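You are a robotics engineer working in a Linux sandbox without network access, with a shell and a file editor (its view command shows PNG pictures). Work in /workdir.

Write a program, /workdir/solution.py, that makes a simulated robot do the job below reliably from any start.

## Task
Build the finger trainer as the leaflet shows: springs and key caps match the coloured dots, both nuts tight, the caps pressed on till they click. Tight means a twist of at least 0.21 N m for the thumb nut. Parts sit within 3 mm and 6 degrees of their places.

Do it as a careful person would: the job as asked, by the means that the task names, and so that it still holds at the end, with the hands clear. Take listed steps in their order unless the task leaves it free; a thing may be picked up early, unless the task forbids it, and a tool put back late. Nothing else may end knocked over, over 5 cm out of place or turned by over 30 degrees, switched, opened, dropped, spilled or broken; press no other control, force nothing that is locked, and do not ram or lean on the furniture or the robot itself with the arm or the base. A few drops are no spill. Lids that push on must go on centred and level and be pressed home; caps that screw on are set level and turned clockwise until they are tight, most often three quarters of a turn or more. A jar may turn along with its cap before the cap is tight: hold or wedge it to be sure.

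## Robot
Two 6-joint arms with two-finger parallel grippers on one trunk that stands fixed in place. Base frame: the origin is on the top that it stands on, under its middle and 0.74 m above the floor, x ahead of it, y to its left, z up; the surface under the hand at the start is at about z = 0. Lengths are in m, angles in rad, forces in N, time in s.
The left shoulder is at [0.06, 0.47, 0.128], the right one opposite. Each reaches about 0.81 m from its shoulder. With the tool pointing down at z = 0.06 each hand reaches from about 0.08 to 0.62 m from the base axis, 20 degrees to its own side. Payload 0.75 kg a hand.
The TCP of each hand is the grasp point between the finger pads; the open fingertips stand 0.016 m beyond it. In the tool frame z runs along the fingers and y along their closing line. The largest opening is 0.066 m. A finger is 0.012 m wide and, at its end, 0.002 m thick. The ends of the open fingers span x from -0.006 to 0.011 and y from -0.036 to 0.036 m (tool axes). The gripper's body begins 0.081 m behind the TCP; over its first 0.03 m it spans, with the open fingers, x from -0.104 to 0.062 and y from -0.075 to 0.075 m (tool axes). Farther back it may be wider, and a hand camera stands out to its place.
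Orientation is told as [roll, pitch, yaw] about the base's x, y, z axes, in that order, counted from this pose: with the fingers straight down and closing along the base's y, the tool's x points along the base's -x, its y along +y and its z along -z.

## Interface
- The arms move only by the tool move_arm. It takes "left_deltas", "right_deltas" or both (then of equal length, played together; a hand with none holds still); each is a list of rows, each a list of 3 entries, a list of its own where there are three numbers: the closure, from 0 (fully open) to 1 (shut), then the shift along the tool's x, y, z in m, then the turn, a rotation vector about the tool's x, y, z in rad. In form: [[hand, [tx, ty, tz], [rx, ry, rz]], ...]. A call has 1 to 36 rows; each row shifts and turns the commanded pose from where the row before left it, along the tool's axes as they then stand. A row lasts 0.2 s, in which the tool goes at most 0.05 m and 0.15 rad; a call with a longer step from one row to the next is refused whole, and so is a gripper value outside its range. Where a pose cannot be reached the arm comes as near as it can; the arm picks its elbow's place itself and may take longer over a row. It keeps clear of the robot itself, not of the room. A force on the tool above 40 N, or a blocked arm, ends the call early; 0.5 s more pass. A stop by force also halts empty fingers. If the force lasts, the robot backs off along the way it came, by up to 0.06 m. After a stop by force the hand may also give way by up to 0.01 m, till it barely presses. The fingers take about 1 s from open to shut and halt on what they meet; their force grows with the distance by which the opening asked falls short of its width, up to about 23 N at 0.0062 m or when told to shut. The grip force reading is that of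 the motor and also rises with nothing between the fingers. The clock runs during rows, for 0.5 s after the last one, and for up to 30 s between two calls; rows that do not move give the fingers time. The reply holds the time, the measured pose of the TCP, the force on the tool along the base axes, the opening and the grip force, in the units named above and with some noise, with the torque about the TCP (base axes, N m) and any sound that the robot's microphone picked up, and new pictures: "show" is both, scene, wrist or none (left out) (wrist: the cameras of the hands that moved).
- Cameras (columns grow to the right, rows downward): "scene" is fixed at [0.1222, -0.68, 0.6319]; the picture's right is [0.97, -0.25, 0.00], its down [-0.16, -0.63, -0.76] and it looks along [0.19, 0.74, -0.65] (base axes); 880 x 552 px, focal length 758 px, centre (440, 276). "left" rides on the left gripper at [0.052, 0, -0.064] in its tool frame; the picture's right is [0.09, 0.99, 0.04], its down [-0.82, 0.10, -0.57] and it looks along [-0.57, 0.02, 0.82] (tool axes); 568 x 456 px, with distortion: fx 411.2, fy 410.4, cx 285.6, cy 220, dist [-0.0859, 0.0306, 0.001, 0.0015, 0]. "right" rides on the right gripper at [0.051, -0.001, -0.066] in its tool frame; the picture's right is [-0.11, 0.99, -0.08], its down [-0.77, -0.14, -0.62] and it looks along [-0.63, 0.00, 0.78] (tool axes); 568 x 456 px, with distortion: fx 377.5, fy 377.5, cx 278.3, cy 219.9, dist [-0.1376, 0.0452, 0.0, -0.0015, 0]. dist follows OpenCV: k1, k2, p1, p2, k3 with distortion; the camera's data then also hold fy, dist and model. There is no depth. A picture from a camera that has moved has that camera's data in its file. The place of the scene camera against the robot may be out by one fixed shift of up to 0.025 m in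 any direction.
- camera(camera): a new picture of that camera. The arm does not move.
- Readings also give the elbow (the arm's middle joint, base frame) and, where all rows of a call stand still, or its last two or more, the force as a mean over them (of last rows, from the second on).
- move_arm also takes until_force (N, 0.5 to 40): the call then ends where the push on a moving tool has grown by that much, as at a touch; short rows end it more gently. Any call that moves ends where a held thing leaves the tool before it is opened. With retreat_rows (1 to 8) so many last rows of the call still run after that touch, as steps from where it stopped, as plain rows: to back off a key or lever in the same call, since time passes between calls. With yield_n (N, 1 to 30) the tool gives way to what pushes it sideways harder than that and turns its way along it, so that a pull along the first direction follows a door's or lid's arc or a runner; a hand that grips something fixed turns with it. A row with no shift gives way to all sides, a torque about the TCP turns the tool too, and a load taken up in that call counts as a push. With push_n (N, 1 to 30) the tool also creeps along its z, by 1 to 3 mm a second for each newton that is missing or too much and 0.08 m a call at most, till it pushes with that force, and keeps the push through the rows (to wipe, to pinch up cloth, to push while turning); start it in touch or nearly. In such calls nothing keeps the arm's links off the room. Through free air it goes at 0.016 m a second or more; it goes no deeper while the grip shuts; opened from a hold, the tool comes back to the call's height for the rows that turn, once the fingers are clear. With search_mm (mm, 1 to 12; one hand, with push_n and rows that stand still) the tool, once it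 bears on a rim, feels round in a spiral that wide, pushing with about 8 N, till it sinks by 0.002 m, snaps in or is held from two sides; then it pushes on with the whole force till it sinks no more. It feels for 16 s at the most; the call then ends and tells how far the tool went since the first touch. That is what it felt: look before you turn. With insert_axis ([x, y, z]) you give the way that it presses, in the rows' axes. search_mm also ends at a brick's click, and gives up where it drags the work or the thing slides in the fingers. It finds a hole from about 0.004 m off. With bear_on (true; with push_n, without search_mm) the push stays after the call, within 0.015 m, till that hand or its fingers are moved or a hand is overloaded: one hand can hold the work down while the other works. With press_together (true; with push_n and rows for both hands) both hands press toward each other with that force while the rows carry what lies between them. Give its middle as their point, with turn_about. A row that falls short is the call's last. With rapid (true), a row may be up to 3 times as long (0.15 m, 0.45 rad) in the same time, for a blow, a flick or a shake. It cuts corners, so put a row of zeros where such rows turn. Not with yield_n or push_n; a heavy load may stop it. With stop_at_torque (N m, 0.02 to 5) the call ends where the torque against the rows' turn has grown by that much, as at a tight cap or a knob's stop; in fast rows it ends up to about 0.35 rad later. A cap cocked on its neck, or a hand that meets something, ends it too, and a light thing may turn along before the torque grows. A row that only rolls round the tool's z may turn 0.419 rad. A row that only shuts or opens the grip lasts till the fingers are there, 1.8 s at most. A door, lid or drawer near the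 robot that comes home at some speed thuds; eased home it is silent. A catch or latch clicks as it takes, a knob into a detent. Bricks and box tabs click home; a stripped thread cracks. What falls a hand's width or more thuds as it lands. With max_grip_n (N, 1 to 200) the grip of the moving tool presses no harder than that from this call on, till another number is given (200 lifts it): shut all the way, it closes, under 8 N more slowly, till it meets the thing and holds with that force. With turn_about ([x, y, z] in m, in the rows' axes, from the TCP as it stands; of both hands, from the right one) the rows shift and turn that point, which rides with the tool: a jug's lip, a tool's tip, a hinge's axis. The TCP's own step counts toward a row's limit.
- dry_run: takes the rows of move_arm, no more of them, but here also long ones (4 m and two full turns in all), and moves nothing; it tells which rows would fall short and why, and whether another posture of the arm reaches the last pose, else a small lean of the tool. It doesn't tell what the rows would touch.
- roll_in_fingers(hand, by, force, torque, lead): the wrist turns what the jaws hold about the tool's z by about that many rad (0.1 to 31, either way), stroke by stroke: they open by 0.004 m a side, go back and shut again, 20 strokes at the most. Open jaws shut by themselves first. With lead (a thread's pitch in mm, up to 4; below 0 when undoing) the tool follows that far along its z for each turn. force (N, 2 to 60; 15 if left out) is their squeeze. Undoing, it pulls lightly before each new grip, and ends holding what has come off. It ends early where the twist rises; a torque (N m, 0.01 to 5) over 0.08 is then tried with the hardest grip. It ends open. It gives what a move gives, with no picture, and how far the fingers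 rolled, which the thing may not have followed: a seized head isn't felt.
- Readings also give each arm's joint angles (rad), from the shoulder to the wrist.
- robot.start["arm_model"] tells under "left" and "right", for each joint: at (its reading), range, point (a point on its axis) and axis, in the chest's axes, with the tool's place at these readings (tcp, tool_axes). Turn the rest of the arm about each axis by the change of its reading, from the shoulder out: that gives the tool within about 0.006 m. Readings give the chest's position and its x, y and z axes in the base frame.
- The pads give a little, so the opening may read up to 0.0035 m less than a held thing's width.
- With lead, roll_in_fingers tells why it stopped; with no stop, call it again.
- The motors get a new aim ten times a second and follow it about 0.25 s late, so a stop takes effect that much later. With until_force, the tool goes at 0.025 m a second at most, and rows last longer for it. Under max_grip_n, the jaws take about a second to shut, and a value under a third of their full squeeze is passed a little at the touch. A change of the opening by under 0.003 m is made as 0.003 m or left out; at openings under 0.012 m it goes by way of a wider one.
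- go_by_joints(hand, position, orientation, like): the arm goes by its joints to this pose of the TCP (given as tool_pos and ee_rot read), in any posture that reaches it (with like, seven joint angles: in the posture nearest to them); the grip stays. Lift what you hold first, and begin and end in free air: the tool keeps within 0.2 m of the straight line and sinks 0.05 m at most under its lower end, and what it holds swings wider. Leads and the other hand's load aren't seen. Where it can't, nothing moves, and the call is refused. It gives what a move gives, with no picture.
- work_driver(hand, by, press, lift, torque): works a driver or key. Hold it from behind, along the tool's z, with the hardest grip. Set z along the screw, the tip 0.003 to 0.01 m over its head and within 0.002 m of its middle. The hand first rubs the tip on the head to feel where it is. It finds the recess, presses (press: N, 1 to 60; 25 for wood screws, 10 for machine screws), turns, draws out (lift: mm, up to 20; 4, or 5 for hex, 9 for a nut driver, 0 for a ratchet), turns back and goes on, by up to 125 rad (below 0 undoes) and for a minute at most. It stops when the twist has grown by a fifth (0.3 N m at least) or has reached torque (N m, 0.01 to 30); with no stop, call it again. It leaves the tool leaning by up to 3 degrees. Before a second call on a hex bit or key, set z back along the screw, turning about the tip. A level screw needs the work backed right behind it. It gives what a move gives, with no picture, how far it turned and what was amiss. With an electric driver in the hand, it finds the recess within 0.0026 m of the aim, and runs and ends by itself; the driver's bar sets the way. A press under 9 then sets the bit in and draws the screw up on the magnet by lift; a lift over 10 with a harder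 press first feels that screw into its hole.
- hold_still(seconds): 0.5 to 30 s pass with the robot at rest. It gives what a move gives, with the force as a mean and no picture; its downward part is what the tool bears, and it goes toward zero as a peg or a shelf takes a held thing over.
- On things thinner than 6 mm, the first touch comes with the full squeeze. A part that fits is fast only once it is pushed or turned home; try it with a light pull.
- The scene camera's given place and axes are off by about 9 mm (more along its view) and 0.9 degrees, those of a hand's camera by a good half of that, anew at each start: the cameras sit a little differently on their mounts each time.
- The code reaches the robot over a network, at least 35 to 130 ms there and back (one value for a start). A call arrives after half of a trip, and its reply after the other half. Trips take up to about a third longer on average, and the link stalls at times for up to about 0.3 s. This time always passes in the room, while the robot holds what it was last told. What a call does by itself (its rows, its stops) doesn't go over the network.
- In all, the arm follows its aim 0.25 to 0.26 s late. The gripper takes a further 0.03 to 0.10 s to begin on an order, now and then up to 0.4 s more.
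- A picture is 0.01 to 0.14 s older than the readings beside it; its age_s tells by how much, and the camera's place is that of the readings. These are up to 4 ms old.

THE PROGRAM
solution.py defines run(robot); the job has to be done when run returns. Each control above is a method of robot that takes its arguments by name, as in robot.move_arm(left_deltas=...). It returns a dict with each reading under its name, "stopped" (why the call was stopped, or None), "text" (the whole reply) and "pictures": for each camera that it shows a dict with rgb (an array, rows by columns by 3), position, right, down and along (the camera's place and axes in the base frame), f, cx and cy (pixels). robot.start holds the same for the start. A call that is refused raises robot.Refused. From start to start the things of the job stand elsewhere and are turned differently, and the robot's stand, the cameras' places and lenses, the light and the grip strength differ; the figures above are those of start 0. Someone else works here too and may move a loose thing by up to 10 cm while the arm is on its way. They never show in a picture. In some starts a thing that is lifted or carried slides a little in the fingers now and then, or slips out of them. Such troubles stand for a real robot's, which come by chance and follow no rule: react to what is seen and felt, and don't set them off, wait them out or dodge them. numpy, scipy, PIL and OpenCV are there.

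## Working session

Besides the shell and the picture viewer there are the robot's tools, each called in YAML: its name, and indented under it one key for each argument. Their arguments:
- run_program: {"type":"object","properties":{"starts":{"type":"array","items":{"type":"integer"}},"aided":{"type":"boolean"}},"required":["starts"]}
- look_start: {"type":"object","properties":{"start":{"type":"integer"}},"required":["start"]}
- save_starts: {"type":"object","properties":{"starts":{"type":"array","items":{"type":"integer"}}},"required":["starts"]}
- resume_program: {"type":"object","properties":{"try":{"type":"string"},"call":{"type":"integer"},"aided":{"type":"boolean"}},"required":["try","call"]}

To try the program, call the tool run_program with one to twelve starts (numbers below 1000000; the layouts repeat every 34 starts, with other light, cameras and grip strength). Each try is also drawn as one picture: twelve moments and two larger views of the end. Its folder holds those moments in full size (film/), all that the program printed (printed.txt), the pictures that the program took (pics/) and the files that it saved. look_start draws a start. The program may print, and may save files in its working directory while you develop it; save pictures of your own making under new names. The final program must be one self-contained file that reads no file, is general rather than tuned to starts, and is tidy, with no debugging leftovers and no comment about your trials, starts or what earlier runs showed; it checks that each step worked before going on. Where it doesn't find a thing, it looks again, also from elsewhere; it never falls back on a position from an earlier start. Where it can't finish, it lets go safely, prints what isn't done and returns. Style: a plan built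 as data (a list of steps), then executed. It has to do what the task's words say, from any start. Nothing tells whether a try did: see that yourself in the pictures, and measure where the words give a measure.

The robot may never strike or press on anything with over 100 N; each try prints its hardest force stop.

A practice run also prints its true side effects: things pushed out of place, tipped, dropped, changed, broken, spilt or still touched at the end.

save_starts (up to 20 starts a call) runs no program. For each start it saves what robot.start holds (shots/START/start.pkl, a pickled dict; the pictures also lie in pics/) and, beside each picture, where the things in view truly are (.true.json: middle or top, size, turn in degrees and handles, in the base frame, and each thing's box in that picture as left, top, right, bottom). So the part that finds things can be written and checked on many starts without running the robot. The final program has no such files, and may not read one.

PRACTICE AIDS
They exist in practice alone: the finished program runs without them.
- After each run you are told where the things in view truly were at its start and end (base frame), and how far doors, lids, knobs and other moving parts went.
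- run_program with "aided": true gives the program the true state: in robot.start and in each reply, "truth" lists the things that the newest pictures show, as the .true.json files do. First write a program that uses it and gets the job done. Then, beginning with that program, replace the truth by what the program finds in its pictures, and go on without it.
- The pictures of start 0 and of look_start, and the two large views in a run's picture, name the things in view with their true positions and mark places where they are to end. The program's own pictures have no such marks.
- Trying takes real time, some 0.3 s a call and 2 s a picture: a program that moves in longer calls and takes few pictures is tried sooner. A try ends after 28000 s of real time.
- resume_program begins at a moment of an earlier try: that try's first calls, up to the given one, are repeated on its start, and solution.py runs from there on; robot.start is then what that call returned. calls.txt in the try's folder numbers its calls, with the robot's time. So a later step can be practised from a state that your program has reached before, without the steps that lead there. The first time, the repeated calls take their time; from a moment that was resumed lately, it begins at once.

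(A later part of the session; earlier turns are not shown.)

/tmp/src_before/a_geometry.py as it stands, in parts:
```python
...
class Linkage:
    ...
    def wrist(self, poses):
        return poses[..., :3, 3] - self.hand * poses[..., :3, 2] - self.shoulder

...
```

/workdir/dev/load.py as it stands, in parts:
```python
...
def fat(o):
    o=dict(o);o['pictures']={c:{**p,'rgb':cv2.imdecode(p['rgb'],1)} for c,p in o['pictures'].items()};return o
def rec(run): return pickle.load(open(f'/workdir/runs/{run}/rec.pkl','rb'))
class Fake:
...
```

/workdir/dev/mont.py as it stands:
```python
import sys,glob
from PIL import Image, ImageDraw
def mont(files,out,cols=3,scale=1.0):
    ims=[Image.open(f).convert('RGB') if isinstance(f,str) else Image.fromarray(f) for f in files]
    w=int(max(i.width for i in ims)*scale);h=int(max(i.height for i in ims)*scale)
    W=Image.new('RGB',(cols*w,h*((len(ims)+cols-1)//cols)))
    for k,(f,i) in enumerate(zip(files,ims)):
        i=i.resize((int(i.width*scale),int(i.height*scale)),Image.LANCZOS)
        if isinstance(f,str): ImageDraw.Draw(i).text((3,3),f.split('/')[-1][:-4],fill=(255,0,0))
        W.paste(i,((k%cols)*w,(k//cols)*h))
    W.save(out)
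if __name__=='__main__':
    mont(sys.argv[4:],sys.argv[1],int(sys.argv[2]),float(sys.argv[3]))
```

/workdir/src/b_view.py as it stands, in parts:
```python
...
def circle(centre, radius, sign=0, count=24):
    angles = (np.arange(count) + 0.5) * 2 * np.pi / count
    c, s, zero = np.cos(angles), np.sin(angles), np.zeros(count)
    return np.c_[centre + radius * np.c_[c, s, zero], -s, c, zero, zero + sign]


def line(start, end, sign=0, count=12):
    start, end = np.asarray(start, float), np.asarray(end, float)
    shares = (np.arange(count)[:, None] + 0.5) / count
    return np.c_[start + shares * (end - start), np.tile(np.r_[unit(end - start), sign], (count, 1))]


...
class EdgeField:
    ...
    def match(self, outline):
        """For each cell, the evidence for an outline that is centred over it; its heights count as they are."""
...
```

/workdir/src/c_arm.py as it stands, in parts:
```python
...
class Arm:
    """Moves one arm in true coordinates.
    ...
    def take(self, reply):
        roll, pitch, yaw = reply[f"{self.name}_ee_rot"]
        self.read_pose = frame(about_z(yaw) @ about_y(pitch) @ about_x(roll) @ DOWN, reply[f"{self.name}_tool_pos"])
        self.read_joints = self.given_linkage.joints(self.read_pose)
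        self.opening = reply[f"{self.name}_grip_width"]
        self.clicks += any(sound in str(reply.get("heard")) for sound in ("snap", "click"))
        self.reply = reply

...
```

View /workdir/start0/pics/000_scene.png

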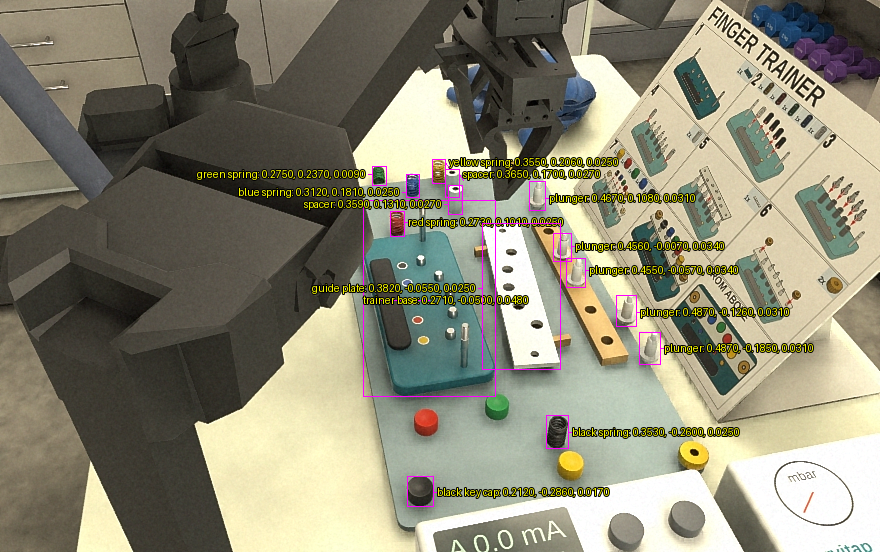

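```bash
cd /workdir && cat dev/t27.py && python dev/t27.py 021 0 5 9 10 1 2 4 13 19; for s in 0 1 2 4 5 9 10 13 19; do echo == $s; grep -h "WRENCHED\|stroke" runs/021_start$s/log.txt | sed 's/  */ /g' | tr '\n' ';' | cut -c1-900; echo; done
```

```text
import re,sys,numpy as np,cv2
ims=[]
for s in sys.argv[2:]:
    L=open(f'/workdir/runs/{sys.argv[1]}_start{s}/log.txt').read().splitlines();cur=[]
    for l in L:
        if ' wrench ' in l:
            v=[float(x) for x in re.findall(r'-?\d+\.?\d*',l)];cur.append(v)
        elif cur and ' base ' in l:
            c=np.array(cur);cur=[];im=np.full((170,240,3),255,np.uint8);x=(c[:,2]-c[0,2])*130+5
            for y in (0,.1,.2,.3,.4): cv2.line(im,(0,int(140-y*280)),(240,int(140-y*280)),(210,210,210))
            for y,col in ((140-c[:,4]*280,(0,0,255)),(140-c[:,3]*2800,(255,0,255)),(165-(c[:,-1]-c[:,-1].min())*15000,(255,0,0)),(140-c[:,5]*2.8,(0,160,0))): cv2.polylines(im,[np.c_[x,y].astype(np.int32)],False,col)
            cv2.putText(im,'%s:%d turn %s'%(s,c[0,0],re.findall(r'-?\d+\.?\d*',l)[4]),(2,12),0,.4,(0,0,0));im[:,-1]=0;ims.append(im)
while len(ims)%6: ims.append(ims[0]*0)
cv2.imwrite('/workdir/view/a.png',np.vstack([np.hstack(ims[i:i+6]) for i in range(0,len(ims),6)]))
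== 0
[576 899] stroke 2.85 0.07 0.1;[582 910] stroke 2.83 0.02 5.0;[588 921] stroke 2.83 0.06 0.1;[594 931] stroke 2.84 0.06 -0.2;[600 942] stroke 2.84 0.06 3.9;[606 953] stroke 2.84 0.0 0.3;[613 973] stroke 2.84 0.06 3.8;[620 988] stroke 0.26 -0.09 -8.0;[666 1034] WRENCHED 0.45 tips 4.5;[706 1096] stroke 2.83 0.05 8.2;[712 1107] stroke 2.84 0.02 0.6;[718 1118] stroke 2.83 -0.02 4.1;[724 1129] stroke 2.83 0.03 4.1;[730 1141] stroke 2.84 0.0 5.4;[736 1152] stroke 2.84 0.02 0.8;[743 1173] stroke 2.84 0.06 3.2;[751 1195] stroke 1.72 -0.11 -12.1;[840 1342] stroke -2.79 -0.12 -9.2;[939 1490] stroke -2.67 -0.15 -10.9;[995 1541] WRENCHED 0.34 tips -0.4;[1043 1644] stroke -2.37 -0.06 -6.9;[1098 1696] WRENCHED 0.33 tips -0.3;[1147 1802] stroke -2.2 -0.03 -10.5;[1183 1837] WRENCHED 0.39 tips 0.1;[1232 1941] stroke -2.81 0.02 -11.4;[1268 1974] WRENCHED 0.38 tips 0.0;

== 1
[552 847] stroke 2.83 0.05 2.9;[558 857] stroke 2.83 0.05 1.5;[564 867] stroke 2.84 0.05 -0.4;[570 878] stroke 2.83 0.04 0.4;[576 888] stroke 2.84 0.06 -0.4;[583 907] stroke 2.84 0.06 1.4;[590 926] stroke 2.83 0.07 0.1;[597 941] stroke 0.3 -0.17 -2.4;[623 968] WRENCHED 0.42 tips 5.0;[668 1031] stroke 2.84 -0.01 0.4;[674 1041] stroke 2.83 0.03 2.2;[680 1052] stroke 2.83 0.06 3.0;[686 1062] stroke 2.84 0.03 0.8;[692 1072] stroke 2.84 0.03 0.4;[699 1096] stroke 2.85 0.04 9.6;[706 1117] stroke 2.84 0.01 2.2;[713 1132] stroke 0.04 -0.18 -10.0;[751 1168] WRENCHED 0.39 tips 2.2;

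== 2
[626 872] stroke 2.83 0.03 -0.3;[632 883] stroke 2.84 0.03 5.8;[638 894] stroke 2.84 0.08 2.5;[644 904] stroke 2.84 0.03 0.0;[650 915] stroke 2.84 0.08 2.4;[656 925] stroke 2.83 0.05 0.7;[663 945] stroke 2.83 0.05 5.2;[671 965] stroke 2.55 -0.25 -5.2;[693 993] WRENCHED 0.51 tips 4.5;[737 1061] stroke 2.84 0.03 4.8;[743 1072] stroke 2.84 0.0 1.0;[749 1083] stroke 2.84 0.05 4.9;[755 1094] stroke 2.83 0.09 5.3;[761 1106] stroke 2.83 0.09 4.9;[768 1127] stroke 2.83 0.05 7.1;[775 1146] stroke 2.84 0.04 1.1;[783 1166] stroke 2.21 -0.18 -11.4;[813 1201] WRENCHED 0.38 tips 1.4;

== 4
[606 873] stroke 2.84 0.09 -0.8;[612 884] stroke 2.83 0.02 0.5;[618 895] stroke 2.84 0.05 0.6;[624 905] stroke 2.84 0.05 0.0;[630 917] stroke 2.83 0.08 0.3;[636 927] stroke 2.83 0.07 0.1;[643 951] stroke 2.84 0.09 0.4;[650 970] stroke -0.02 -0.13 -7.0;[688 1007] WRENCHED 0.37 tips 2.6;[731 1072] stroke 2.83 0.04 4.3;[737 1082] stroke 2.84 0.01 3.7;[743 1093] stroke 2.83 0.06 1.5;[749 1104] stroke 2.83 -0.02 0.8;[755 1114] stroke 2.83 0.03 0.2;[761 1125] stroke 2.83 0.01 -0.9;[768 1145] stroke 2.83 0.0 -0.5;[775 1162] stroke 0.72 -0.2 -11.5;[811 1200] WRENCHED 0.38 tips 2.7;

== 5
[564 861] stroke 2.83 0.05 -0.2;[570 871] stroke 2.83 0.08 2.8;[576 882] stroke 2.84 0.0 0.5;[582 892] stroke 2.83 0.02 0.2;[588 903] stroke 2.84 0.02 -0.4;[594 914] stroke 2.83 0.04 7.3;[601 936] stroke 2.83 0.1 8.7;[608 954] stroke 0.48 -0.14 -8.8;[664 1006] WRENCHED 0.37 tips -0.3;[714 1108] stroke -2.63 -0.2 -10.3;[770 1156] WRENCHED 0.37 tips -0.5;[819 1259] stroke -2.83 0.06 -11.9;[856 1292] WRENCHED 0.37 tips 1.8;[906 1363] stroke 2.84 0.02 -1.1;[912 1374] stroke 2.84 0.08 0.2;[918 1384] stroke 2.83 0.07 -0.4;[924 1395] stroke 2.84 0.06 -0.4;[930 1406] stroke 2.83 0.02 5.9;[937 1425] stroke 2.84 0.0 1.2;[944 1444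] stroke 2.85 0.05 6.5;[951 1459] stroke 0.06 -0.1 -10.6;[1010 1513] WRENCHED 0.28 tips 0.2;

== 9
[784 1464] stroke 2.85 0.05 0.9;[790 1475] stroke 2.83 0.05 4.9;[796 1485] stroke 2.83 0.0 0.1;[802 1495] stroke 2.83 0.02 1.5;[808 1506] stroke 2.83 -0.01 0.3;[815 1525] stroke 2.84 0.04 0.7;[822 1544] stroke 2.83 0.06 -0.6;[829 1554] stroke -2.41 0.01 -7.3;[884 1601] WRENCHED 0.36 tips 3.3;[933 1670] stroke 2.84 0.06 2.6;[939 1680] stroke 2.84 0.02 3.9;[945 1690] stroke 2.84 0.03 -0.6;[951 1701] stroke 2.83 0.06 4.5;[958 1722] stroke 2.84 0.05 -0.3;[965 1742] stroke 2.85 0.08 0.0;[973 1763] stroke 2.56 -0.04 -12.2;[1030 1818] WRENCHED 0.32 tips -0.7;[1078 1916] stroke -2.77 -0.1 -10.2;[1133 1962] WRENCHED 0.36 tips -0.7;[1181 2060] stroke -2.69 -0.04 -7.5;[1205 2082] WRENCHED 0.39 tips 1.7;

== 10
[654 961] stroke 2.84 0.03 -0.4;[660 971] stroke 2.84 0.06 0.4;[666 982] stroke 2.84 0.08 1.1;[672 993] stroke 2.84 0.07 7.6;[678 1004] stroke 2.83 0.04 0.1;[685 1023] stroke 2.83 0.1 7.4;[692 1043] stroke 2.84 0.06 0.8;[699 1059] stroke 0.02 -0.16 -6.8;[757 1115] WRENCHED 0.35 tips -0.6;[807 1223] stroke -2.83 0.02 -8.7;[866 1276] WRENCHED 0.32 tips -0.5;[917 1385] stroke -2.52 -0.21 -5.7;[946 1413] WRENCHED 0.38 tips 1.3;[988 1482] stroke 2.83 0.02 6.1;[994 1492] stroke 2.83 0.04 3.8;[1000 1503] stroke 2.83 0.04 0.1;[1006 1514] stroke 2.83 0.01 4.1;[1012 1525] stroke 2.84 0.02 1.5;[1018 1536] stroke 2.84 0.0 4.2;[1025 1560] stroke 2.83 0.01 -0.3;[1032 1578] stroke 0.6 -0.15 -8.7;[1089 1634] WRENCHED 0.32 tips 0.3;[1138 1741] stroke -2.84 0.02 -8.2;[1193 1789] WRENCHED 0.35 tips 0.3;[1241 1892] stroke -2.72 -0.1 -10.7;[1297 1941] WRENCHED 0.34 tips 0.3;[1346 2044] stroke -2.8 0.02 -9.2;

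== 13
[595 835] stroke 2.83 0.06 4.2;[601 846] stroke 2.83 0.09 12.1;[607 858] stroke 2.84 0.09 4.6;[613 868] stroke 2.83 0.05 0.3;[620 890] stroke 2.84 0.02 9.1;[627 910] stroke 2.84 0.26 2.0;[634 919] stroke -2.64 -0.14 -3.0;[660 942] WRENCHED 0.39 tips 1.7;[717 1017] stroke 2.84 0.03 1.6;[723 1028] stroke 2.83 0.06 0.1;[729 1039] stroke 2.83 0.06 5.4;[735 1050] stroke 2.83 0.08 0.4;[742 1070] stroke 2.83 0.05 0.8;[750 1092] stroke 2.81 -0.18 -9.4;[776 1123] WRENCHED 0.4 tips 4.3;

== 19
[600 874] stroke 2.83 0.04 5.8;[606 886] stroke 2.83 0.05 4.5;[612 898] stroke 2.84 0.07 2.9;[619 921] stroke 2.84 0.05 3.7;[626 941] stroke 2.84 0.1 8.9;[633 959] stroke 0.65 -0.16 -4.9;[666 992] WRENCHED 0.39 tips 2.9;[712 1057] stroke 2.84 0.04 2.0;[718 1068] stroke 2.83 0.02 -0.2;[724 1078] stroke 2.83 0.03 -0.3;[730 1089] stroke 2.85 0.05 -0.3;[737 1110] stroke 2.84 0.1 0.7;[744 1126] stroke 0.72 -0.21 -11.6;[777 1160] WRENCHED 0.38 tips 2.8;
```

View /workdir/view/a.png

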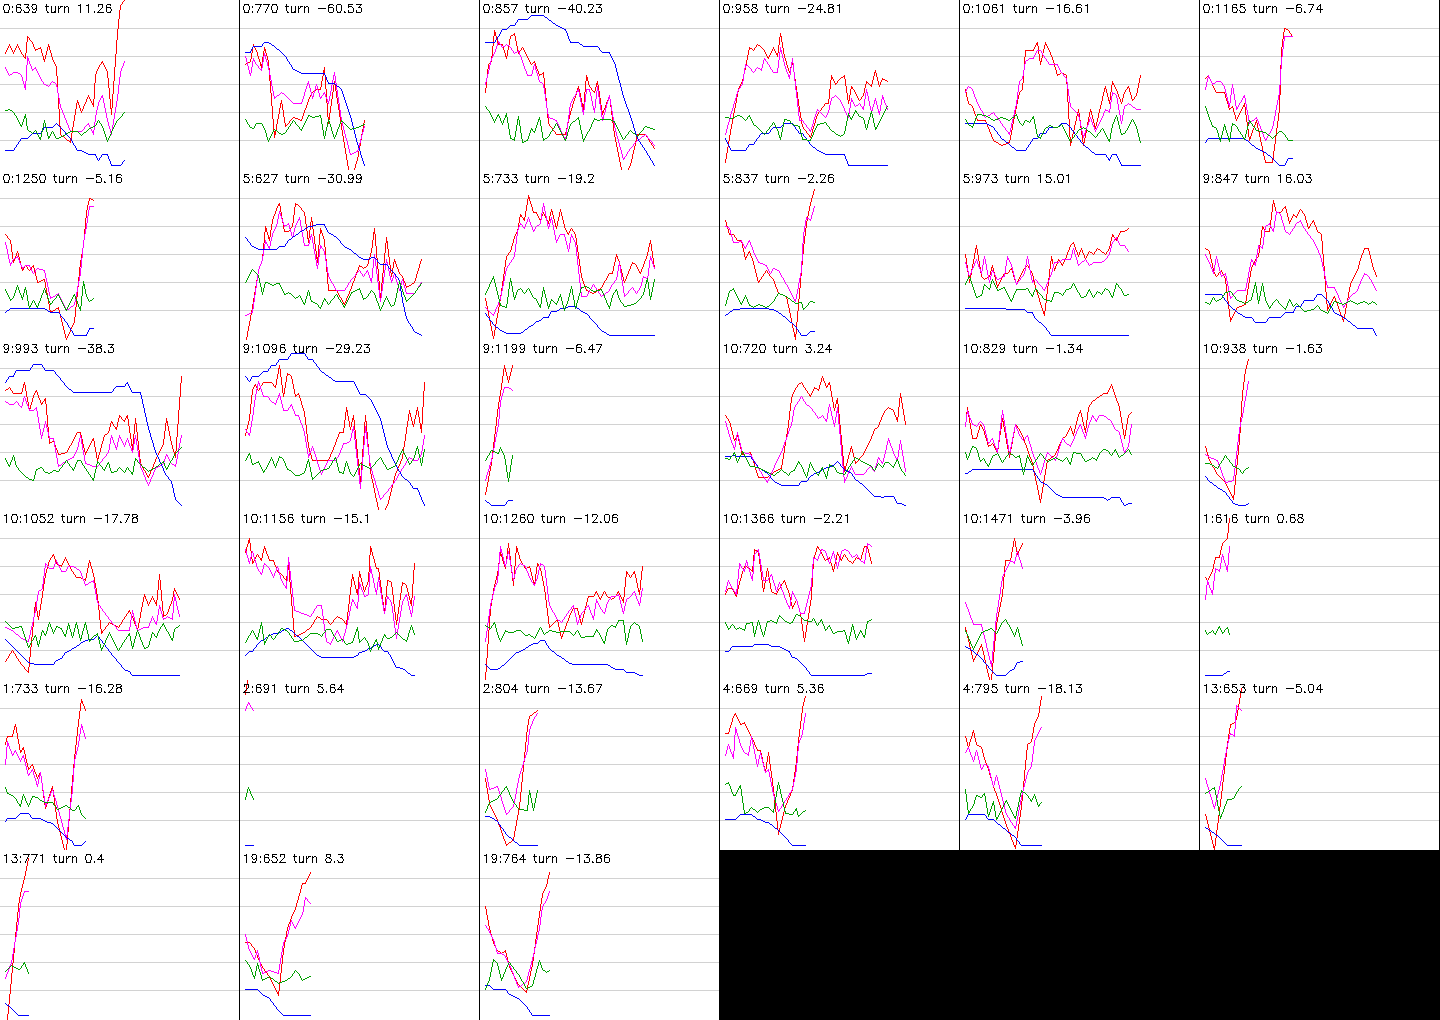

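```bash
cd /workdir/dev && cat t28.py load.py replay.py && python - <<'E'
import pickle,glob,re,collections
c=collections.Counter();ex={}
for f in sorted(glob.glob('/workdir/runs/021_*/rec.pkl')):
    R=pickle.load(open(f,'rb'))
    for i,(n,kw,o) in enumerate(R):
        if isinstance(o,dict):
            for l in o['text'].splitlines():
                if re.match(r'(clock|left_|right_|chest)',l): continue
                k=re.sub(r'[-\d.]+(, )?','',l)[:200]
                c[k]+=1;ex.setdefault(k,(f[14:-8],i,l[:330]))
for k,v in c.most_common(): print(v,ex[k])
print(R[5][2].keys())
E
```

```text
from replay import *
import sys
np.set_printoptions(suppress=True,linewidth=200,precision=3)
run=sys.argv[1];a0,a1=int(sys.argv[2]),int(sys.argv[3])
R=pickle.load(open(f'/workdir/runs/{run}/rec.pkl','rb'))
print(R[0][2]['arm_model']['left']['range'])
for i in range(a0,a1+1): print(i,[l[:260] for l in R[i][2]['text'].splitlines() if not l.startswith(('left_','right_','chest','clock','pic'))][:2])
def hook(G):
    A=G['Arm'];s=A.send
    def send(self,c,**k):
        L=self.given_linkage
        if G['Rb'].n+1>=a0: print(G['Rb'].n+1,'spare',np.array([L.spare_reach(x) for x in c]).round(4)*1e3,'\n   j3',np.array([L.joints(x)[2] for x in c]).round(2))
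        s(self,c,**k)
        if G['Rb'].n>=a0: print('   cmd',self.command[:3,3],L.joints(self.command),'read',self.read_pose[:3,3],self.read_joints,self.offsets)
    A.send=send
play(run,hook,a1)
import glob,sys,pickle,time
sys.path.insert(0,'/workdir/dev')
QUIET=[False]
def log(*a):
    if not QUIET[0]: print(*a)
for _f in sorted(glob.glob('/workdir/src/[a-z]_*.py')): exec(compile(open(_f).read(),_f,'exec'))
from mont import mont
np.set_printoptions(suppress=True,linewidth=200,precision=2)
def fat(o):
    o=dict(o);o['pictures']={c:{**p,'rgb':cv2.imdecode(p['rgb'],1)} for c,p in o['pictures'].items()};return o
def rec(run): return pickle.load(open(f'/workdir/runs/{run}/rec.pkl','rb'))
class Fake:
    class Refused(Exception): pass
    def __init__(s,start): s.start=start;s.o=start
    def camera(s,camera): return s.o
def view_of(arm,o):
    arm.robot.o=o
    if arm.name+'_ee_rot' in o: arm.take(o)
    return arm.look()
import base64,zlib
_t=open('/workdir/dev/tail.py').read();_pk=pickle;_IMS=[];_REC=[0]
exec(_t[_t.index('def show('):_t.index('_run = run')])
class Replay:
    """Builder state of a checkpoint with the recorded pictures of a run"""
    def __init__(s,run,ck=None):
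        s.R=rec(run);ck=ck or max(glob.glob(f'/workdir/runs/{run}/ck*.pkl'),key=lambda f:-int(f.split('ck')[-1][:-4]))
        s.b=restore(Fake(None),base64.b64encode(zlib.compress(open(ck if ck[0]=='/' else '/workdir/runs/'+ck,'rb').read())));s.w=s.b.world
        s.w.shapes=kit_shapes(s.w.scale)
        for p in s.w.parts: p.shape=s.w.shapes[p.kind]
    def view(s,n):
        o=fat(s.R[n][2]);a=s.b.arms[int('left' not in o['pictures'])];k=n
        while isinstance(s.R[k][2],str) or a.name+'_ee_rot' not in s.R[k][2]: k-=1
        a.take(s.R[k][2]);return view_of(a,o)
def flush(cols=8):
    ims=[im for _,im in _IMS];cols=min(cols,len(ims))
    while len(ims)%cols: ims.append(ims[0]*0)
    cv2.imwrite('/workdir/view/a.png',np.vstack([np.hstack(ims[i:i+cols]) for i in range(0,len(ims),cols)])[...,::-1])
"""Plays a run's own solution.py against its recorded replies, with hooks."""
import pickle,cv2,os,numpy as np
def fat(o):
    o=dict(o);o['pictures']={c:{**p,'rgb':cv2.imdecode(p['rgb'],1)} for c,p in o['pictures'].items()};return o
class End(BaseException): pass
def play(run,hook,upto=10**9):
    R=pickle.load(open(f'/workdir/runs/{run}/rec.pkl','rb'));src=open(f'/workdir/runs/{run}/solution.py').read()
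    G={'__name__':'__main__'};exec(compile(src,run,'exec'),G)
    class Rb:
        class Refused(Exception): pass
        start=fat(R[0][2]);n=0
        def __getattr__(s,m):
            def call(**kw):
                Rb.n+=1
                if Rb.n>=min(len(R),upto+1): raise End
                assert R[Rb.n][0]==m,(Rb.n,m)
                if isinstance(R[Rb.n][2],str): raise Rb.Refused(R[Rb.n][2])
                return fat(R[Rb.n][2])
            return call
    G['log']=G['show']=G['checkpoint']=lambda *a,**k:None;G['Rb']=Rb
    hook(G)
    try: G['_run'](Rb())
    except End: pass
    return G
def slim(v): return {k:(x.astype(np.float16) if k=='pixels' else x) for k,x in vars(v).items() if k!='arm'}
def thaw(View,d):
    v=object.__new__(View);vars(v).update(d);v.pixels=v.pixels.astype(np.float32);return v
6810 ('021_start0', 1, "right joints allow a turn about the tool's z of: [2.094, -3.84]")
5621 ('021_start0', 4, "left joints allow a turn about the tool's z of: [3.84, -2.094]")
181 ('021_start11', 448, 'stops so far: 1, the hardest at 52 N')
118 ('021_start0', 579, 'taken')
108 ('021_start11', 337, 'left hand out of reach, approached as far as the arm can: row 1 (row 1: joint 5 at its end (1 is at the shoulder); short by 0.014 m and 0.017 rad)')
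35 ('021_start1', 782, 'heard: snap')
30 ('021_start11', 301, "left hand out of reach, approached as far as the arm can: row 15 (row 15: the arm would meet the robot's body; short by 0.006 m and 0.035 rad)")
22 ('021_start0', 750, 'stopped in row 11 (right hand): the torque grew by the amount asked; the commanded pose is now the measured one')
15 ('021_start3', 359, 'stops so far: 1')
11 ('021_start0', 619, 'stopped in row 32 (left hand): the torque grew by the amount asked; the commanded pose is now the measured one')
11 ('021_start1', 949, 'right hand out of reach, approached as far as the arm can: row 21 (row 21: joint 6 at its end (1 is at the shoulder); short by 0.004 m and 0.052 rad)')
10 ('021_start11', 322, 'the left forearm leant on something, up to 7 N')
5 ('021_start3', 364, 'left hand out of reach, approached as far as the arm can: row 1 (row 1: the arm is stretched; short by 0.012 m and 0.017 rad)')
2 ('021_start0', 793, 'stopped in row 1 (right hand): the held thing left the tool; the commanded pose is now the measured one')
1 ('021_start1', 1189, 'right hand out of reach, approached as far as the arm can: row 3 (row 3: the arm is stretched; short by 0.018 m and 0.0 rad)')
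1 ('021_start11', 448, 'stopped in row 19 (left hand): the force on the tool passed its limit at 52 N (the readings are from after the stop); the commanded pose is now the measured one')
1 ('021_start14', 558, "right hand out of reach, approached as far as the arm can: row 13 (row 13: the arm would meet the robot's body; short by 0.033 m and 0.122 rad)")
1 ('021_start3', 359, 'stopped in row 1 (left hand): the arm was blocked (hand on something outside); the commanded pose is now the measured one')
dict_keys(['stopped', 'text', 'clock', 'left_tool_pos', 'left_ee_rot', 'left_ft_force', 'left_moment', 'left_grip_width', 'left_grasp_force', 'left_joint angles', 'left_elbow', 'right_tool_pos', 'right_ee_rot', 'right_ft_force', 'right_moment', 'right_grip_width', 'right_grasp_force', 'right_joint angles', 'right_elbow', 'chest position', 'chest axes', 'pictures'])
```

```bash
cd /workdir/dev && python - <<'E'
import pickle,glob,re,collections,numpy as np
np.set_printoptions(suppress=True,linewidth=200,precision=3)
for f in sorted(glob.glob('/workdir/runs/021_*/rec.pkl')):
    R=pickle.load(open(f,'rb'));last=-9;lo=9
    for i,(n,kw,o) in enumerate(R):
        if isinstance(o,dict) and 'left_tool_pos' in o:
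            for l in o['text'].splitlines():
                if 'out of reach' in l or 'leant' in l or 'held thing' in l:
                    h='left' if 'left hand' in l or 'left fore' in l else 'right'
                    if i-last>3 or 'leant' in l: print(f[14:-8],i,n,len(kw.get(h+'_deltas',[])),l.split('can:')[-1][:170],o[h+'_tool_pos'],o[h+'_ee_rot'],o[h+'_joint angles'])
                    last=i
    print(f[14:-8],'min elbow',np.sort([min(o['left_joint angles'][3],o['right_joint angles'][3]) for n,kw,o in R if isinstance(o,dict) and 'left_tool_pos' in o])[[0,1,2,5,10,20,40]])
print(R[0][2]['arm_model']['left']['range'])
E
```

```text
021_start0 793 move_arm 1 stopped in row 1 (right hand): the held thing left the tool; the commanded pose is now the measured one [0.2933, -0.1652, 0.0847] [0.003, 0.028, 2.775] [0.932, 0.178, 0.0, 1.834, -0.031, 1.124, -1.831]
021_start0 891 move_arm 1 stopped in row 1 (right hand): the held thing left the tool; the commanded pose is now the measured one [0.2813, -0.1698, 0.0842] [0.007, 0.028, 2.423] [0.949, 0.155, 0.0, 1.868, -0.03, 1.129, -1.459]
021_start0 min elbow [0.471 0.51  0.56  0.595 0.632 0.654 0.695]
021_start1 949 move_arm 24  row 21 (row 21: joint 6 at its end (1 is at the shoulder); short by 0.004 m and 0.052 rad) [0.3995, -0.3043, 0.1581] [-0.023, 0.088, -2.791] [0.447, 0.028, 0.0, 1.777, 0.016, 1.248, -3.053]
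021_start1 1189 move_arm 4  row 3 (row 3: the arm is stretched; short by 0.018 m and 0.0 rad) [0.4612, 0.011, 0.2056] [0.031, 0.681, -3.135] [1.056, 0.941, 0.0, 0.278, -0.595, 1.571, -2.192]
021_start1 min elbow [0.278 0.353 0.59  0.618 0.63  0.642 0.78 ]
021_start10 min elbow [0.283 0.414 0.424 0.545 0.592 0.63  0.682]
021_start11 301 move_arm 22  row 15 (row 15: the arm would meet the robot's body; short by 0.006 m and 0.035 rad) [0.1286, 0.0419, 0.1684] [0.253, -0.957, 0.192] [1.721, 0.604, 0.0, 1.171, -0.794, 1.958, 1.965]
021_start11 322 move_arm 1 the left forearm leant on something, up to 7 N [0.1349, 0.0348, 0.1598] [0.171, -0.974, 0.255] [1.716, 0.618, 0.0, 1.182, -0.813, 1.913, 2.009]
021_start11 323 move_arm 1 the left forearm leant on something, up to 7 N [0.1351, 0.0348, 0.1597] [0.171, -0.976, 0.253] [1.716, 0.618, 0.0, 1.183, -0.815, 1.913, 2.009]
021_start11 324 move_arm 1 the left forearm leant on something, up to 5 N [0.1351, 0.0348, 0.1597] [0.171, -0.976, 0.253] [1.716, 0.618, 0.0, 1.183, -0.815, 1.913, 2.009]
021_start11 325 move_arm 1 the left forearm leant on something, up to 5 N [0.1352, 0.0348, 0.1598] [0.171, -0.977, 0.253] [1.716, 0.618, 0.0, 1.183, -0.817, 1.913, 2.009]
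021_start11 326 move_arm 1 the left forearm leant on something, up to 5 N [0.1352, 0.0348, 0.1598] [0.171, -0.977, 0.253] [1.716, 0.618, 0.0, 1.183, -0.817, 1.913, 2.009]
021_start11 327 move_arm 1 the left forearm leant on something, up to 4 N [0.1352, 0.0348, 0.1598] [0.171, -0.977, 0.253] [1.716, 0.618, 0.0, 1.183, -0.817, 1.913, 2.009]
021_start11 328 move_arm 1 the left forearm leant on something, up to 6 N [0.1411, 0.0288, 0.1626] [0.121, -1.005, 0.269] [1.716, 0.618, 0.0, 1.187, -0.859, 1.887, 2.011]
021_start11 329 move_arm 1 the left forearm leant on something, up to 5 N [0.1459, 0.0235, 0.1737] [0.098, -1.042, 0.262] [1.716, 0.618, 0.0, 1.168, -0.909, 1.888, 1.981]
021_start11 334 move_arm 1 the left forearm leant on something, up to 9 N [0.1529, 0.0136, 0.1945] [0.108, -1.08, 0.253] [1.707, 0.649, 0.0, 1.065, -0.972, 1.939, 1.901]
021_start11 335 move_arm 1 the left forearm leant on something, up to 11 N [0.1565, 0.0031, 0.214] [0.147, -1.112, 0.223] [1.7, 0.705, 0.0, 0.92, -1.035, 2.004, 1.794]
021_start11 376 move_arm 5  row 3 (row 3: joint 5 at its end (1 is at the shoulder); short by 0.005 m and 0.035 rad) [0.2422, 0.2205, 0.0845] [1.188, 0.185, 0.81] [0.845, 0.698, 0.0, 1.442, 0.18, 2.183, 1.534]
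021_start11 min elbow [0.223 0.227 0.23  0.236 0.264 0.354 0.602]
021_start13 min elbow [0.627 0.639 0.646 0.724 0.749 0.764 0.792]
021_start14 558 move_arm 19  row 13 (row 13: the arm would meet the robot's body; short by 0.033 m and 0.122 rad) [0.113, -0.0443, 0.1674] [-0.223, -0.735, 0.117] [1.749, 0.394, 0.0, 1.412, -0.695, 1.656, 1.773]
021_start14 570 move_arm 5  row 4 (row 4: joint 5 at its end (1 is at the shoulder); short by 0.009 m and 0.0 rad) [0.3546, -0.1765, 0.2919] [-0.142, 0.285, 1.035] [0.871, 0.456, 0.0, 0.737, -0.229, 2.196, -0.295]
021_start14 575 move_arm 24  row 20 (row 20: joint 6 at its end (1 is at the shoulder); short by 0.006 m and 0.035 rad) [0.0338, -0.099, 0.2614] [0.241, 0.194, -1.26] [1.756, -0.106, 0.0, 1.614, -0.216, 1.415, 3.049]
021_start14 589 move_arm 17  row 12 (row 12: joint 6 at its end (1 is at the shoulder); short by 0.005 m and 0.035 rad) [0.3387, -0.2068, 0.22] [-0.281, 0.031, -2.459] [0.611, 0.059, 0.0, 1.553, 0.283, 1.52, 3.053]
021_start14 603 move_arm 18  row 15 (row 15: joint 6 at its end (1 is at the shoulder); short by 0.017 m and 0.105 rad) [0.37, -0.1449, 0.3621] [-0.031, 0.494, -2.274] [0.777, 0.061, 0.0, 1.122, 0.075, 1.47, 3.053]
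021_start14 min elbow [0.419 0.426 0.44  0.553 0.579 0.756 0.792]
021_start19 min elbow [0.51  0.578 0.621 0.642 0.672 0.728 0.794]
021_start2 min elbow [0.562 0.586 0.592 0.654 0.693 0.792 0.827]
021_start3 361 move_arm 5  row 3 (row 3: joint 3 at its end (1 is at the shoulder); short by 0.012 m and 0.0 rad) [0.5396, 0.0657, 0.1267] [-0.478, -0.012, -0.101] [0.571, 1.141, 0.0, 0.07, 0.421, 1.679, 0.565]
021_start3 min elbow [0.03  0.03  0.03  0.03  0.033 0.169 0.7  ]
021_start4 min elbow [0.429 0.492 0.532 0.616 0.625 0.648 0.696]
021_start5 min elbow [0.26  0.419 0.524 0.569 0.602 0.742 0.766]
021_start9 547 move_arm 14  row 13 (row 13: joint 5 at its end (1 is at the shoulder); short by 0.003 m and 0.052 rad) [0.3188, 0.0655, 0.1626] [0.047, -0.468, 1.496] [1.084, 0.859, 0.0, 0.506, -0.248, 2.189, 2.489]
021_start9 min elbow [0.295 0.394 0.4   0.445 0.543 0.639 0.712]
[[-3.05433, 3.05433], [-1.81514, 1.22173], [0.0, 0.0], [0.03491, 3.10669], [-3.05433, 3.05433], [-1.8326, 2.19911], [-3.05433, 3.05433]]
```

```bash
cd /workdir/dev && cat > t29.py <<'E'
from load import *
im=np.full((900,700,3),255,np.uint8)
P=lambda p:(int(150+p[0]*1000),int(450-p[1]*1000))
for x in np.arange(-.1,.55,.05): cv2.line(im,P((x,-.45)),P((x,.45)),(220,220,220)); cv2.putText(im,'%.2f'%x,P((x,-.44)),0,.4,(0,0,0))
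for y in np.arange(-.4,.45,.1): cv2.line(im,P((-.15,y)),P((.55,y)),(220,220,220))
for f in sorted(glob.glob('/workdir/runs/021_*/rec.pkl')):
    R=pickle.load(open(f,'rb'));arms=[Arm(Fake(fat(R[0][2])),n) for n in('left','right')]
    for n,kw,o in R:
        if isinstance(o,dict) and 'left_tool_pos' in o:
            for a in arms:
                if a.name+'_deltas' not in kw: continue
                a.take(o);w=a.linkage.wrist(a.read_pose)+a.linkage.shoulder
                bad='body' in o['text'] or 'leant' in o['text']
                cv2.circle(im,P(w),4 if bad else 1,(0,0,255) if bad else (255,0,0) if a.side>0 else (0,150,0),-1)
                if bad: cv2.line(im,P(w),P(a.read_pose[:3,3]),(0,0,255))
cv2.imwrite('/workdir/view/a.png',im);print(a.linkage.hand,a.linkage.upper,a.linkage.fore,a.linkage.crook)
E
python t29.py; ls ../runs/021_start11 ../runs/021_start11/film
```

```text
0.1997136450020378 0.3058519086093791 0.30002848198129456 0.19602897019129323
../runs/021_start11:
calls.txt
ck121.pkl
ck152.pkl
ck185.pkl
ck26.pkl
ck294.pkl
ck295.pkl
ck299.pkl
ck448.pkl
ck476.pkl
ck477.pkl
ck480.pkl
ck506.pkl
ck507.pkl
ck51.pkl
ck510.pkl
ck536.pkl
ck537.pkl
ck540.pkl
ck566.pkl
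ck567.pkl
ck570.pkl
ck596.pkl
ck597.pkl
ck600.pkl
ck626.pkl
ck627.pkl
ck628.pkl
ck89.pkl
film
film.png
ims.pkl
log.txt
pics
printed.txt
rec.pkl
solution.py

../runs/021_start11/film:
00_0s.png
01_36s.png
02_80s.png
03_109s.png
04_206s.png
05_300s.png
06_418s.png
07_581s.png
08_806s.png
09_954s.png
10_1113s.png
11_1256s.png
```

View /workdir/view/a.png

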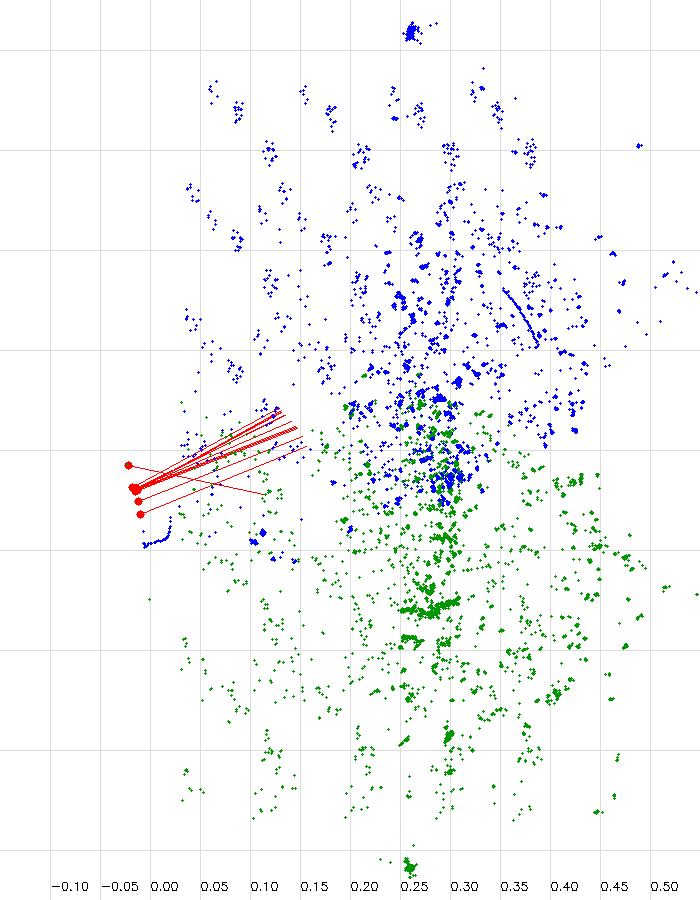

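View /workdir/runs/021_start11/film.png

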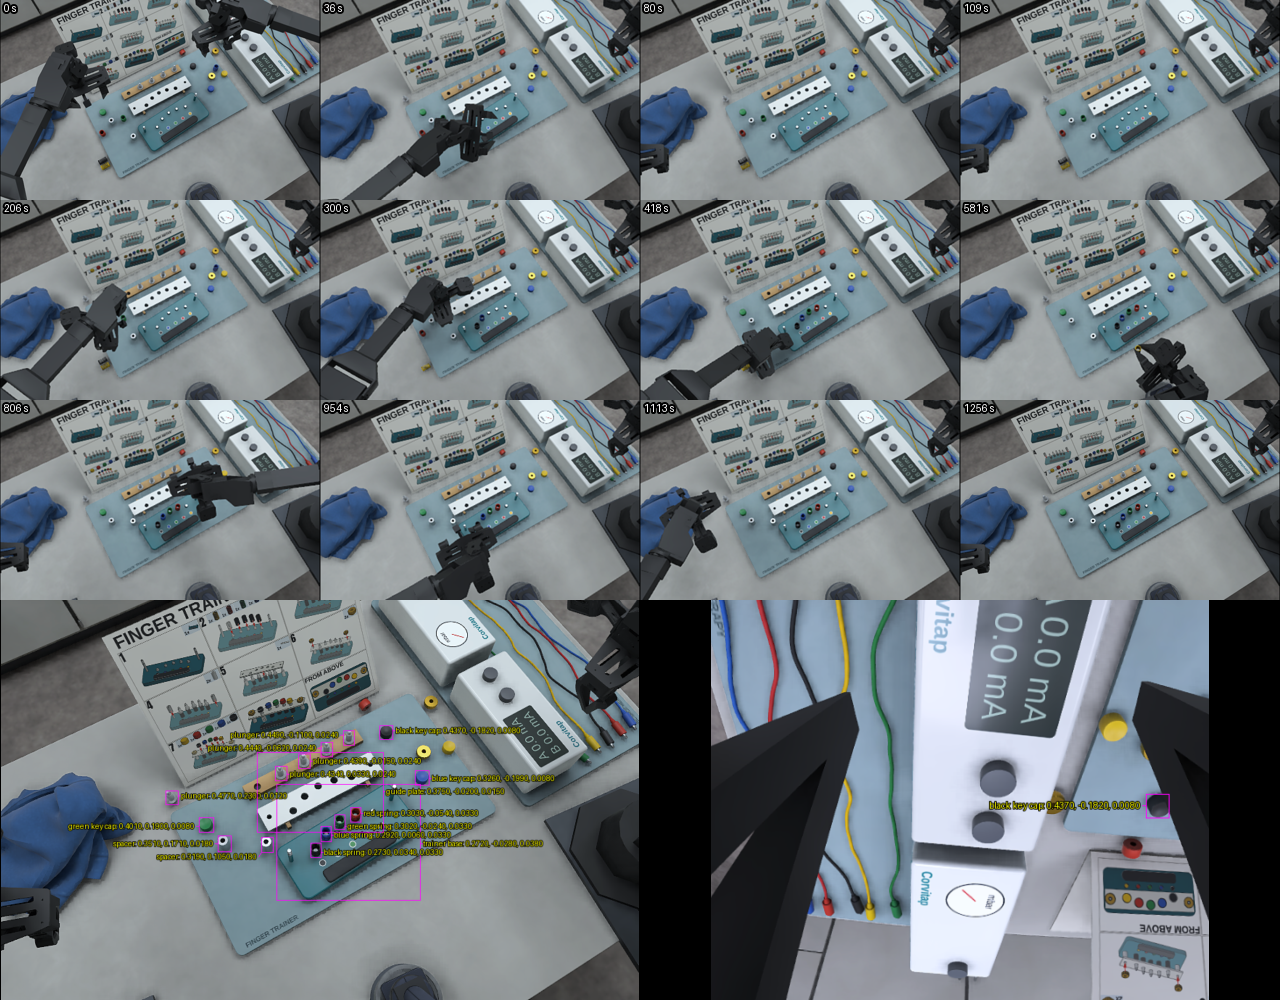

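```bash
cd /workdir && for s in 3 4 9 14; do echo "=== $s"; grep -h "found plunger\|MOVE plunger\|inspected\|TROUBLE\|SURVEY\|STOPPED" runs/021_start$s/log.txt | sed 's/  */ /g; s/\[ /[/g' | awk -F'[][ ]' '$2<720' | cut -c1-170; done
```

```text
=== 3
[51 134] found plunger plain [496.03 218.15 31.38] 0 0.71
[51 134] found plunger plain [470.07 -58.62 34.87] 0 0.71
[51 134] found plunger plain [467.4 -111.39 35.02] 0 0.7
[51 134] found plunger plain [507.55 -5.86 31.71] 0 0.67
[51 134] found plunger plain [526.95 63.15 22.4 ] 81 0.59
[51 134] SURVEY 1 missing {}
[212 367] MOVE plunger plain right [470.07 -58.62 34.87] tilt 0 pitch -10 cost 0.3 
[248 409] MOVE plunger plain right [507.55 -5.86 31.71] tilt 0 pitch -30 cost 0.8 
[276 445] MOVE plunger plain right [467.4 -111.39 35.02] tilt 0 pitch 0 cost 0.2 
[315 488] MOVE plunger plain left [496.03 218.15 31.38] tilt 0 pitch -10 cost 0.3 
[348 549] inspected [32.8 -115.86 5.07 5.55 -0.22 0.29] 74 0.73 0.59 357
[348 549] MOVE plunger plain left [527.54 62.17 19.54] tilt 74 pitch -75 cost 6.0 
[359 572] STOPPED stopped in row 1 (left hand): the arm was blocked (hand on something outside); the commanded pose is now the measured one
[359 572] TROUBLE mount plunger stopped in row 1 (left hand): the arm was blocked (hand on something outside); the commanded pose is now the measured one
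[365 580] TROUBLE audit the base is not to be seen
[368 591] TROUBLE audit the base is not to be seen
[371 600] TROUBLE audit the base is not to be seen
=== 4
[51 137] found plunger plain [486.63 232.67 30.49] 0 0.75
[51 137] found plunger plain [507.71 -9.81 30.21] 0 0.72
[51 137] found plunger plain [471.81 61.9 33.34] 0 0.69
[51 137] found plunger plain [507.46 -48.14 30.39] 0 0.67
[51 137] found plunger plain [537.49 -108.25 14.34] 56 0.61
[51 137] SURVEY 1 missing {}
[222 390] MOVE plunger plain left [471.81 61.9 33.34] tilt 0 pitch -10 cost 0.2 
[253 428] MOVE plunger plain left [507.71 -9.81 30.21] tilt 0 pitch -30 cost 1.2 
[285 471] MOVE plunger plain right [507.46 -48.14 30.39] tilt 0 pitch -20 cost 0.5 
[321 527] inspected [0.72 7.01 0. 0.67 0.04 -0.62] 57 0.75 0.63 333
[321 527] MOVE plunger plain right [537.43 -108.25 13.32] tilt 57 pitch -65 cost 3.3 
[354 575] MOVE plunger plain left [486.63 232.67 30.49] tilt 0 pitch -10 cost 0.7 
[649 969] STOPPED stopped in row 29 (left hand): the torque grew by the amount asked; the commanded pose is now the measured one
=== 9
[51 135] found plunger plain [469.39 -204.99 22.69] 0 0.74
[51 135] found plunger plain [455.89 -63.22 25.77] 0 0.72
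[51 135] found plunger plain [486.04 -139.44 22.84] 0 0.53
[51 135] found plunger plain [498.19 143.78 22.83] 0 0.44
[51 135] found plunger plain [507.87 -24.14 10.09] 98 0.47
[51 135] SURVEY 1 missing {}
[115 246] TROUBLE mount green spring the spring is not where it was
[145 316] SURVEY 2 missing {}
[248 452] MOVE plunger plain right [455.89 -63.22 25.77] tilt 0 pitch -10 cost 0.2 
[279 495] MOVE plunger plain right [486.04 -139.44 22.84] tilt 0 pitch -20 cost 0.5 
[311 547] MOVE plunger plain right [469.39 -204.99 22.69] tilt 0 pitch -10 cost 0.3 
[344 595] MOVE plunger plain left [498.19 143.78 22.83] tilt 0 pitch -20 cost 1.1 
[378 655] inspected [-1.73 18.26 -0.01 0.89 0.17 -0.21] 99 0.55 0.38 309
[378 655] MOVE plunger plain left [507.48 -23.93 8.85] tilt 99 pitch -125 cost 7.8 ('RELAY', array([0.4 , 0.11, 0.01]), np.float64(-0.22))
[389 679] TROUBLE mount plunger the plunger did not come between the fingers
[419 751] SURVEY 3 missing {('plunger', 'plain'): 1}
[419 751] TROUBLE mount plunger the plunger is not to be seen
[449 854] SURVEY 4 missing {('plunger', 'plain'): 1}
[449 854] TROUBLE mount plunger the plunger is not to be seen
[479 958] SURVEY 5 missing {('plunger', 'plain'): 1}
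[479 958] TROUBLE mount plunger the plunger is not to be seen
[509 1060] found plunger plain [507.45 -24.07 8.98] 100 0.36
[509 1060] SURVEY 6 missing {}
[513 1100] inspected [9.04 -13.91 0. 0.7 0.35 0.12] 99 0.6 0.42 307
[513 1100] MOVE plunger plain left [507.5 -23.91 8.56] tilt 99 pitch -125 cost 7.8 ('RELAY', array([0.4 , 0.11, 0.01]), np.float64(-0.22))
[547 1161] inspected [-6.56 -14.7 0. -0.67 1.4 1.05] 102 0.52 0.39 339
[547 1161] MOVE plunger plain right [416.96 94.69 10.62] tilt 102 pitch -70 cost 3.9 
=== 14
[51 138] found plunger plain [445.6 -132.18 24.52] 0 0.72
[51 138] found plunger plain [428.81 105.3 27.58] 0 0.72
[51 138] found plunger plain [431.77 56.25 27.82] 0 0.71
[51 138] found plunger plain [435.04 7.7 28.08] 0 0.71
[51 138] found plunger plain [496.43 -33.81 8.08] 65 0.54
[51 138] SURVEY 1 missing {}
[155 304] TROUBLE mount red spring the spring is not where it was
[184 370] SURVEY 2 missing {}
[248 462] MOVE plunger plain left [431.77 56.25 27.82] tilt 0 pitch 0 cost 0.2 
[278 502] MOVE plunger plain left [435.04 7.7 28.08] tilt 0 pitch -10 cost 0.4 
[311 546] MOVE plunger plain left [428.81 105.3 27.58] tilt 0 pitch 0 cost 0.2 
[345 592] MOVE plunger plain right [445.6 -132.18 24.52] tilt 0 pitch 0 cost 0.2 
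[381 647] inspected [2.83 -10.06 0. 0.16 0.09 -0.09] 65 0.67 0.48 325
[381 647] MOVE plunger plain right [496.33 -33.78 8.09] tilt 65 pitch -65 cost 4.3 
[382 658] TROUBLE mount plunger the plunger is not where it was
[411 725] SURVEY 3 missing {('plunger', 'plain'): 1}
[411 725] TROUBLE mount plunger the plunger is not to be seen
[441 830] found plunger plain [500.24 -36.12 14.04] 79 0.39
[441 830] SURVEY 4 missing {}
[445 870] inspected [15.11 -120.5 3.96 7.91 2.05 -0.32] 72 0.47 0.32 334
[445 870] MOVE plunger plain right [500.79 -34.39 8.66] tilt 72 pitch -65 cost 4.6 
[446 882] TROUBLE mount plunger the plunger is not where it was
[475 949] found plunger plain [503.63 -34.31 2.38] 103 0.61
[475 949] SURVEY 5 missing {}
[479 988] inspected [5.87 -16.52 0.01 1.07 0.36 0.38] 102 0.72 0.69 288
[479 988] MOVE plunger plain right [503.82 -34.09 1.58] tilt 102 pitch -125 cost 11.1 ('RELAY', array([0.14, 0. , 0.01]), np.float64(-0.22))
[491 1010] TROUBLE mount plunger the plunger did not come between the fingers
[520 1076] found plunger plain [503.96 -34.13 2.11] 103 0.51
[520 1076] SURVEY 6 missing {}
[524 1115] inspected [-0.31 -5.8 0. 0.77 0.53 0.21] 102 0.72 0.68 285
[524 1115] MOVE plunger plain right [504.01 -33.59 1.44] tilt 102 pitch -125 cost 11.0 ('RELAY', array([0.14, 0. , 0.01]), np.float64(-0.22))
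[556 1187] inspected [3.86 -9.73 0.01 -0.01 -1.95 0.74] 102 0.64 0.62 310
[556 1187] MOVE plunger plain right [119.23 2.03 1.99] tilt 102 pitch 55 cost 4.7 
[558 1203] TROUBLE mount plunger the plunger is not where it was
[587 1262] found plunger plain [573.03 -170.06 12.09] 81 0.35
[587 1262] SURVEY 7 missing {}
[591 1299] inspected [-300. -300. 0. 6.1 -6.09 1.86] 65 0.0 0.0 0
[591 1299] TROUBLE mount plunger the plunger is not where it seemed to lie
[595 1308] TROUBLE audit the base is not to be seen
[598 1320] TROUBLE audit the base is not to be seen
[601 1331] TROUBLE audit the base is not to be seen
```

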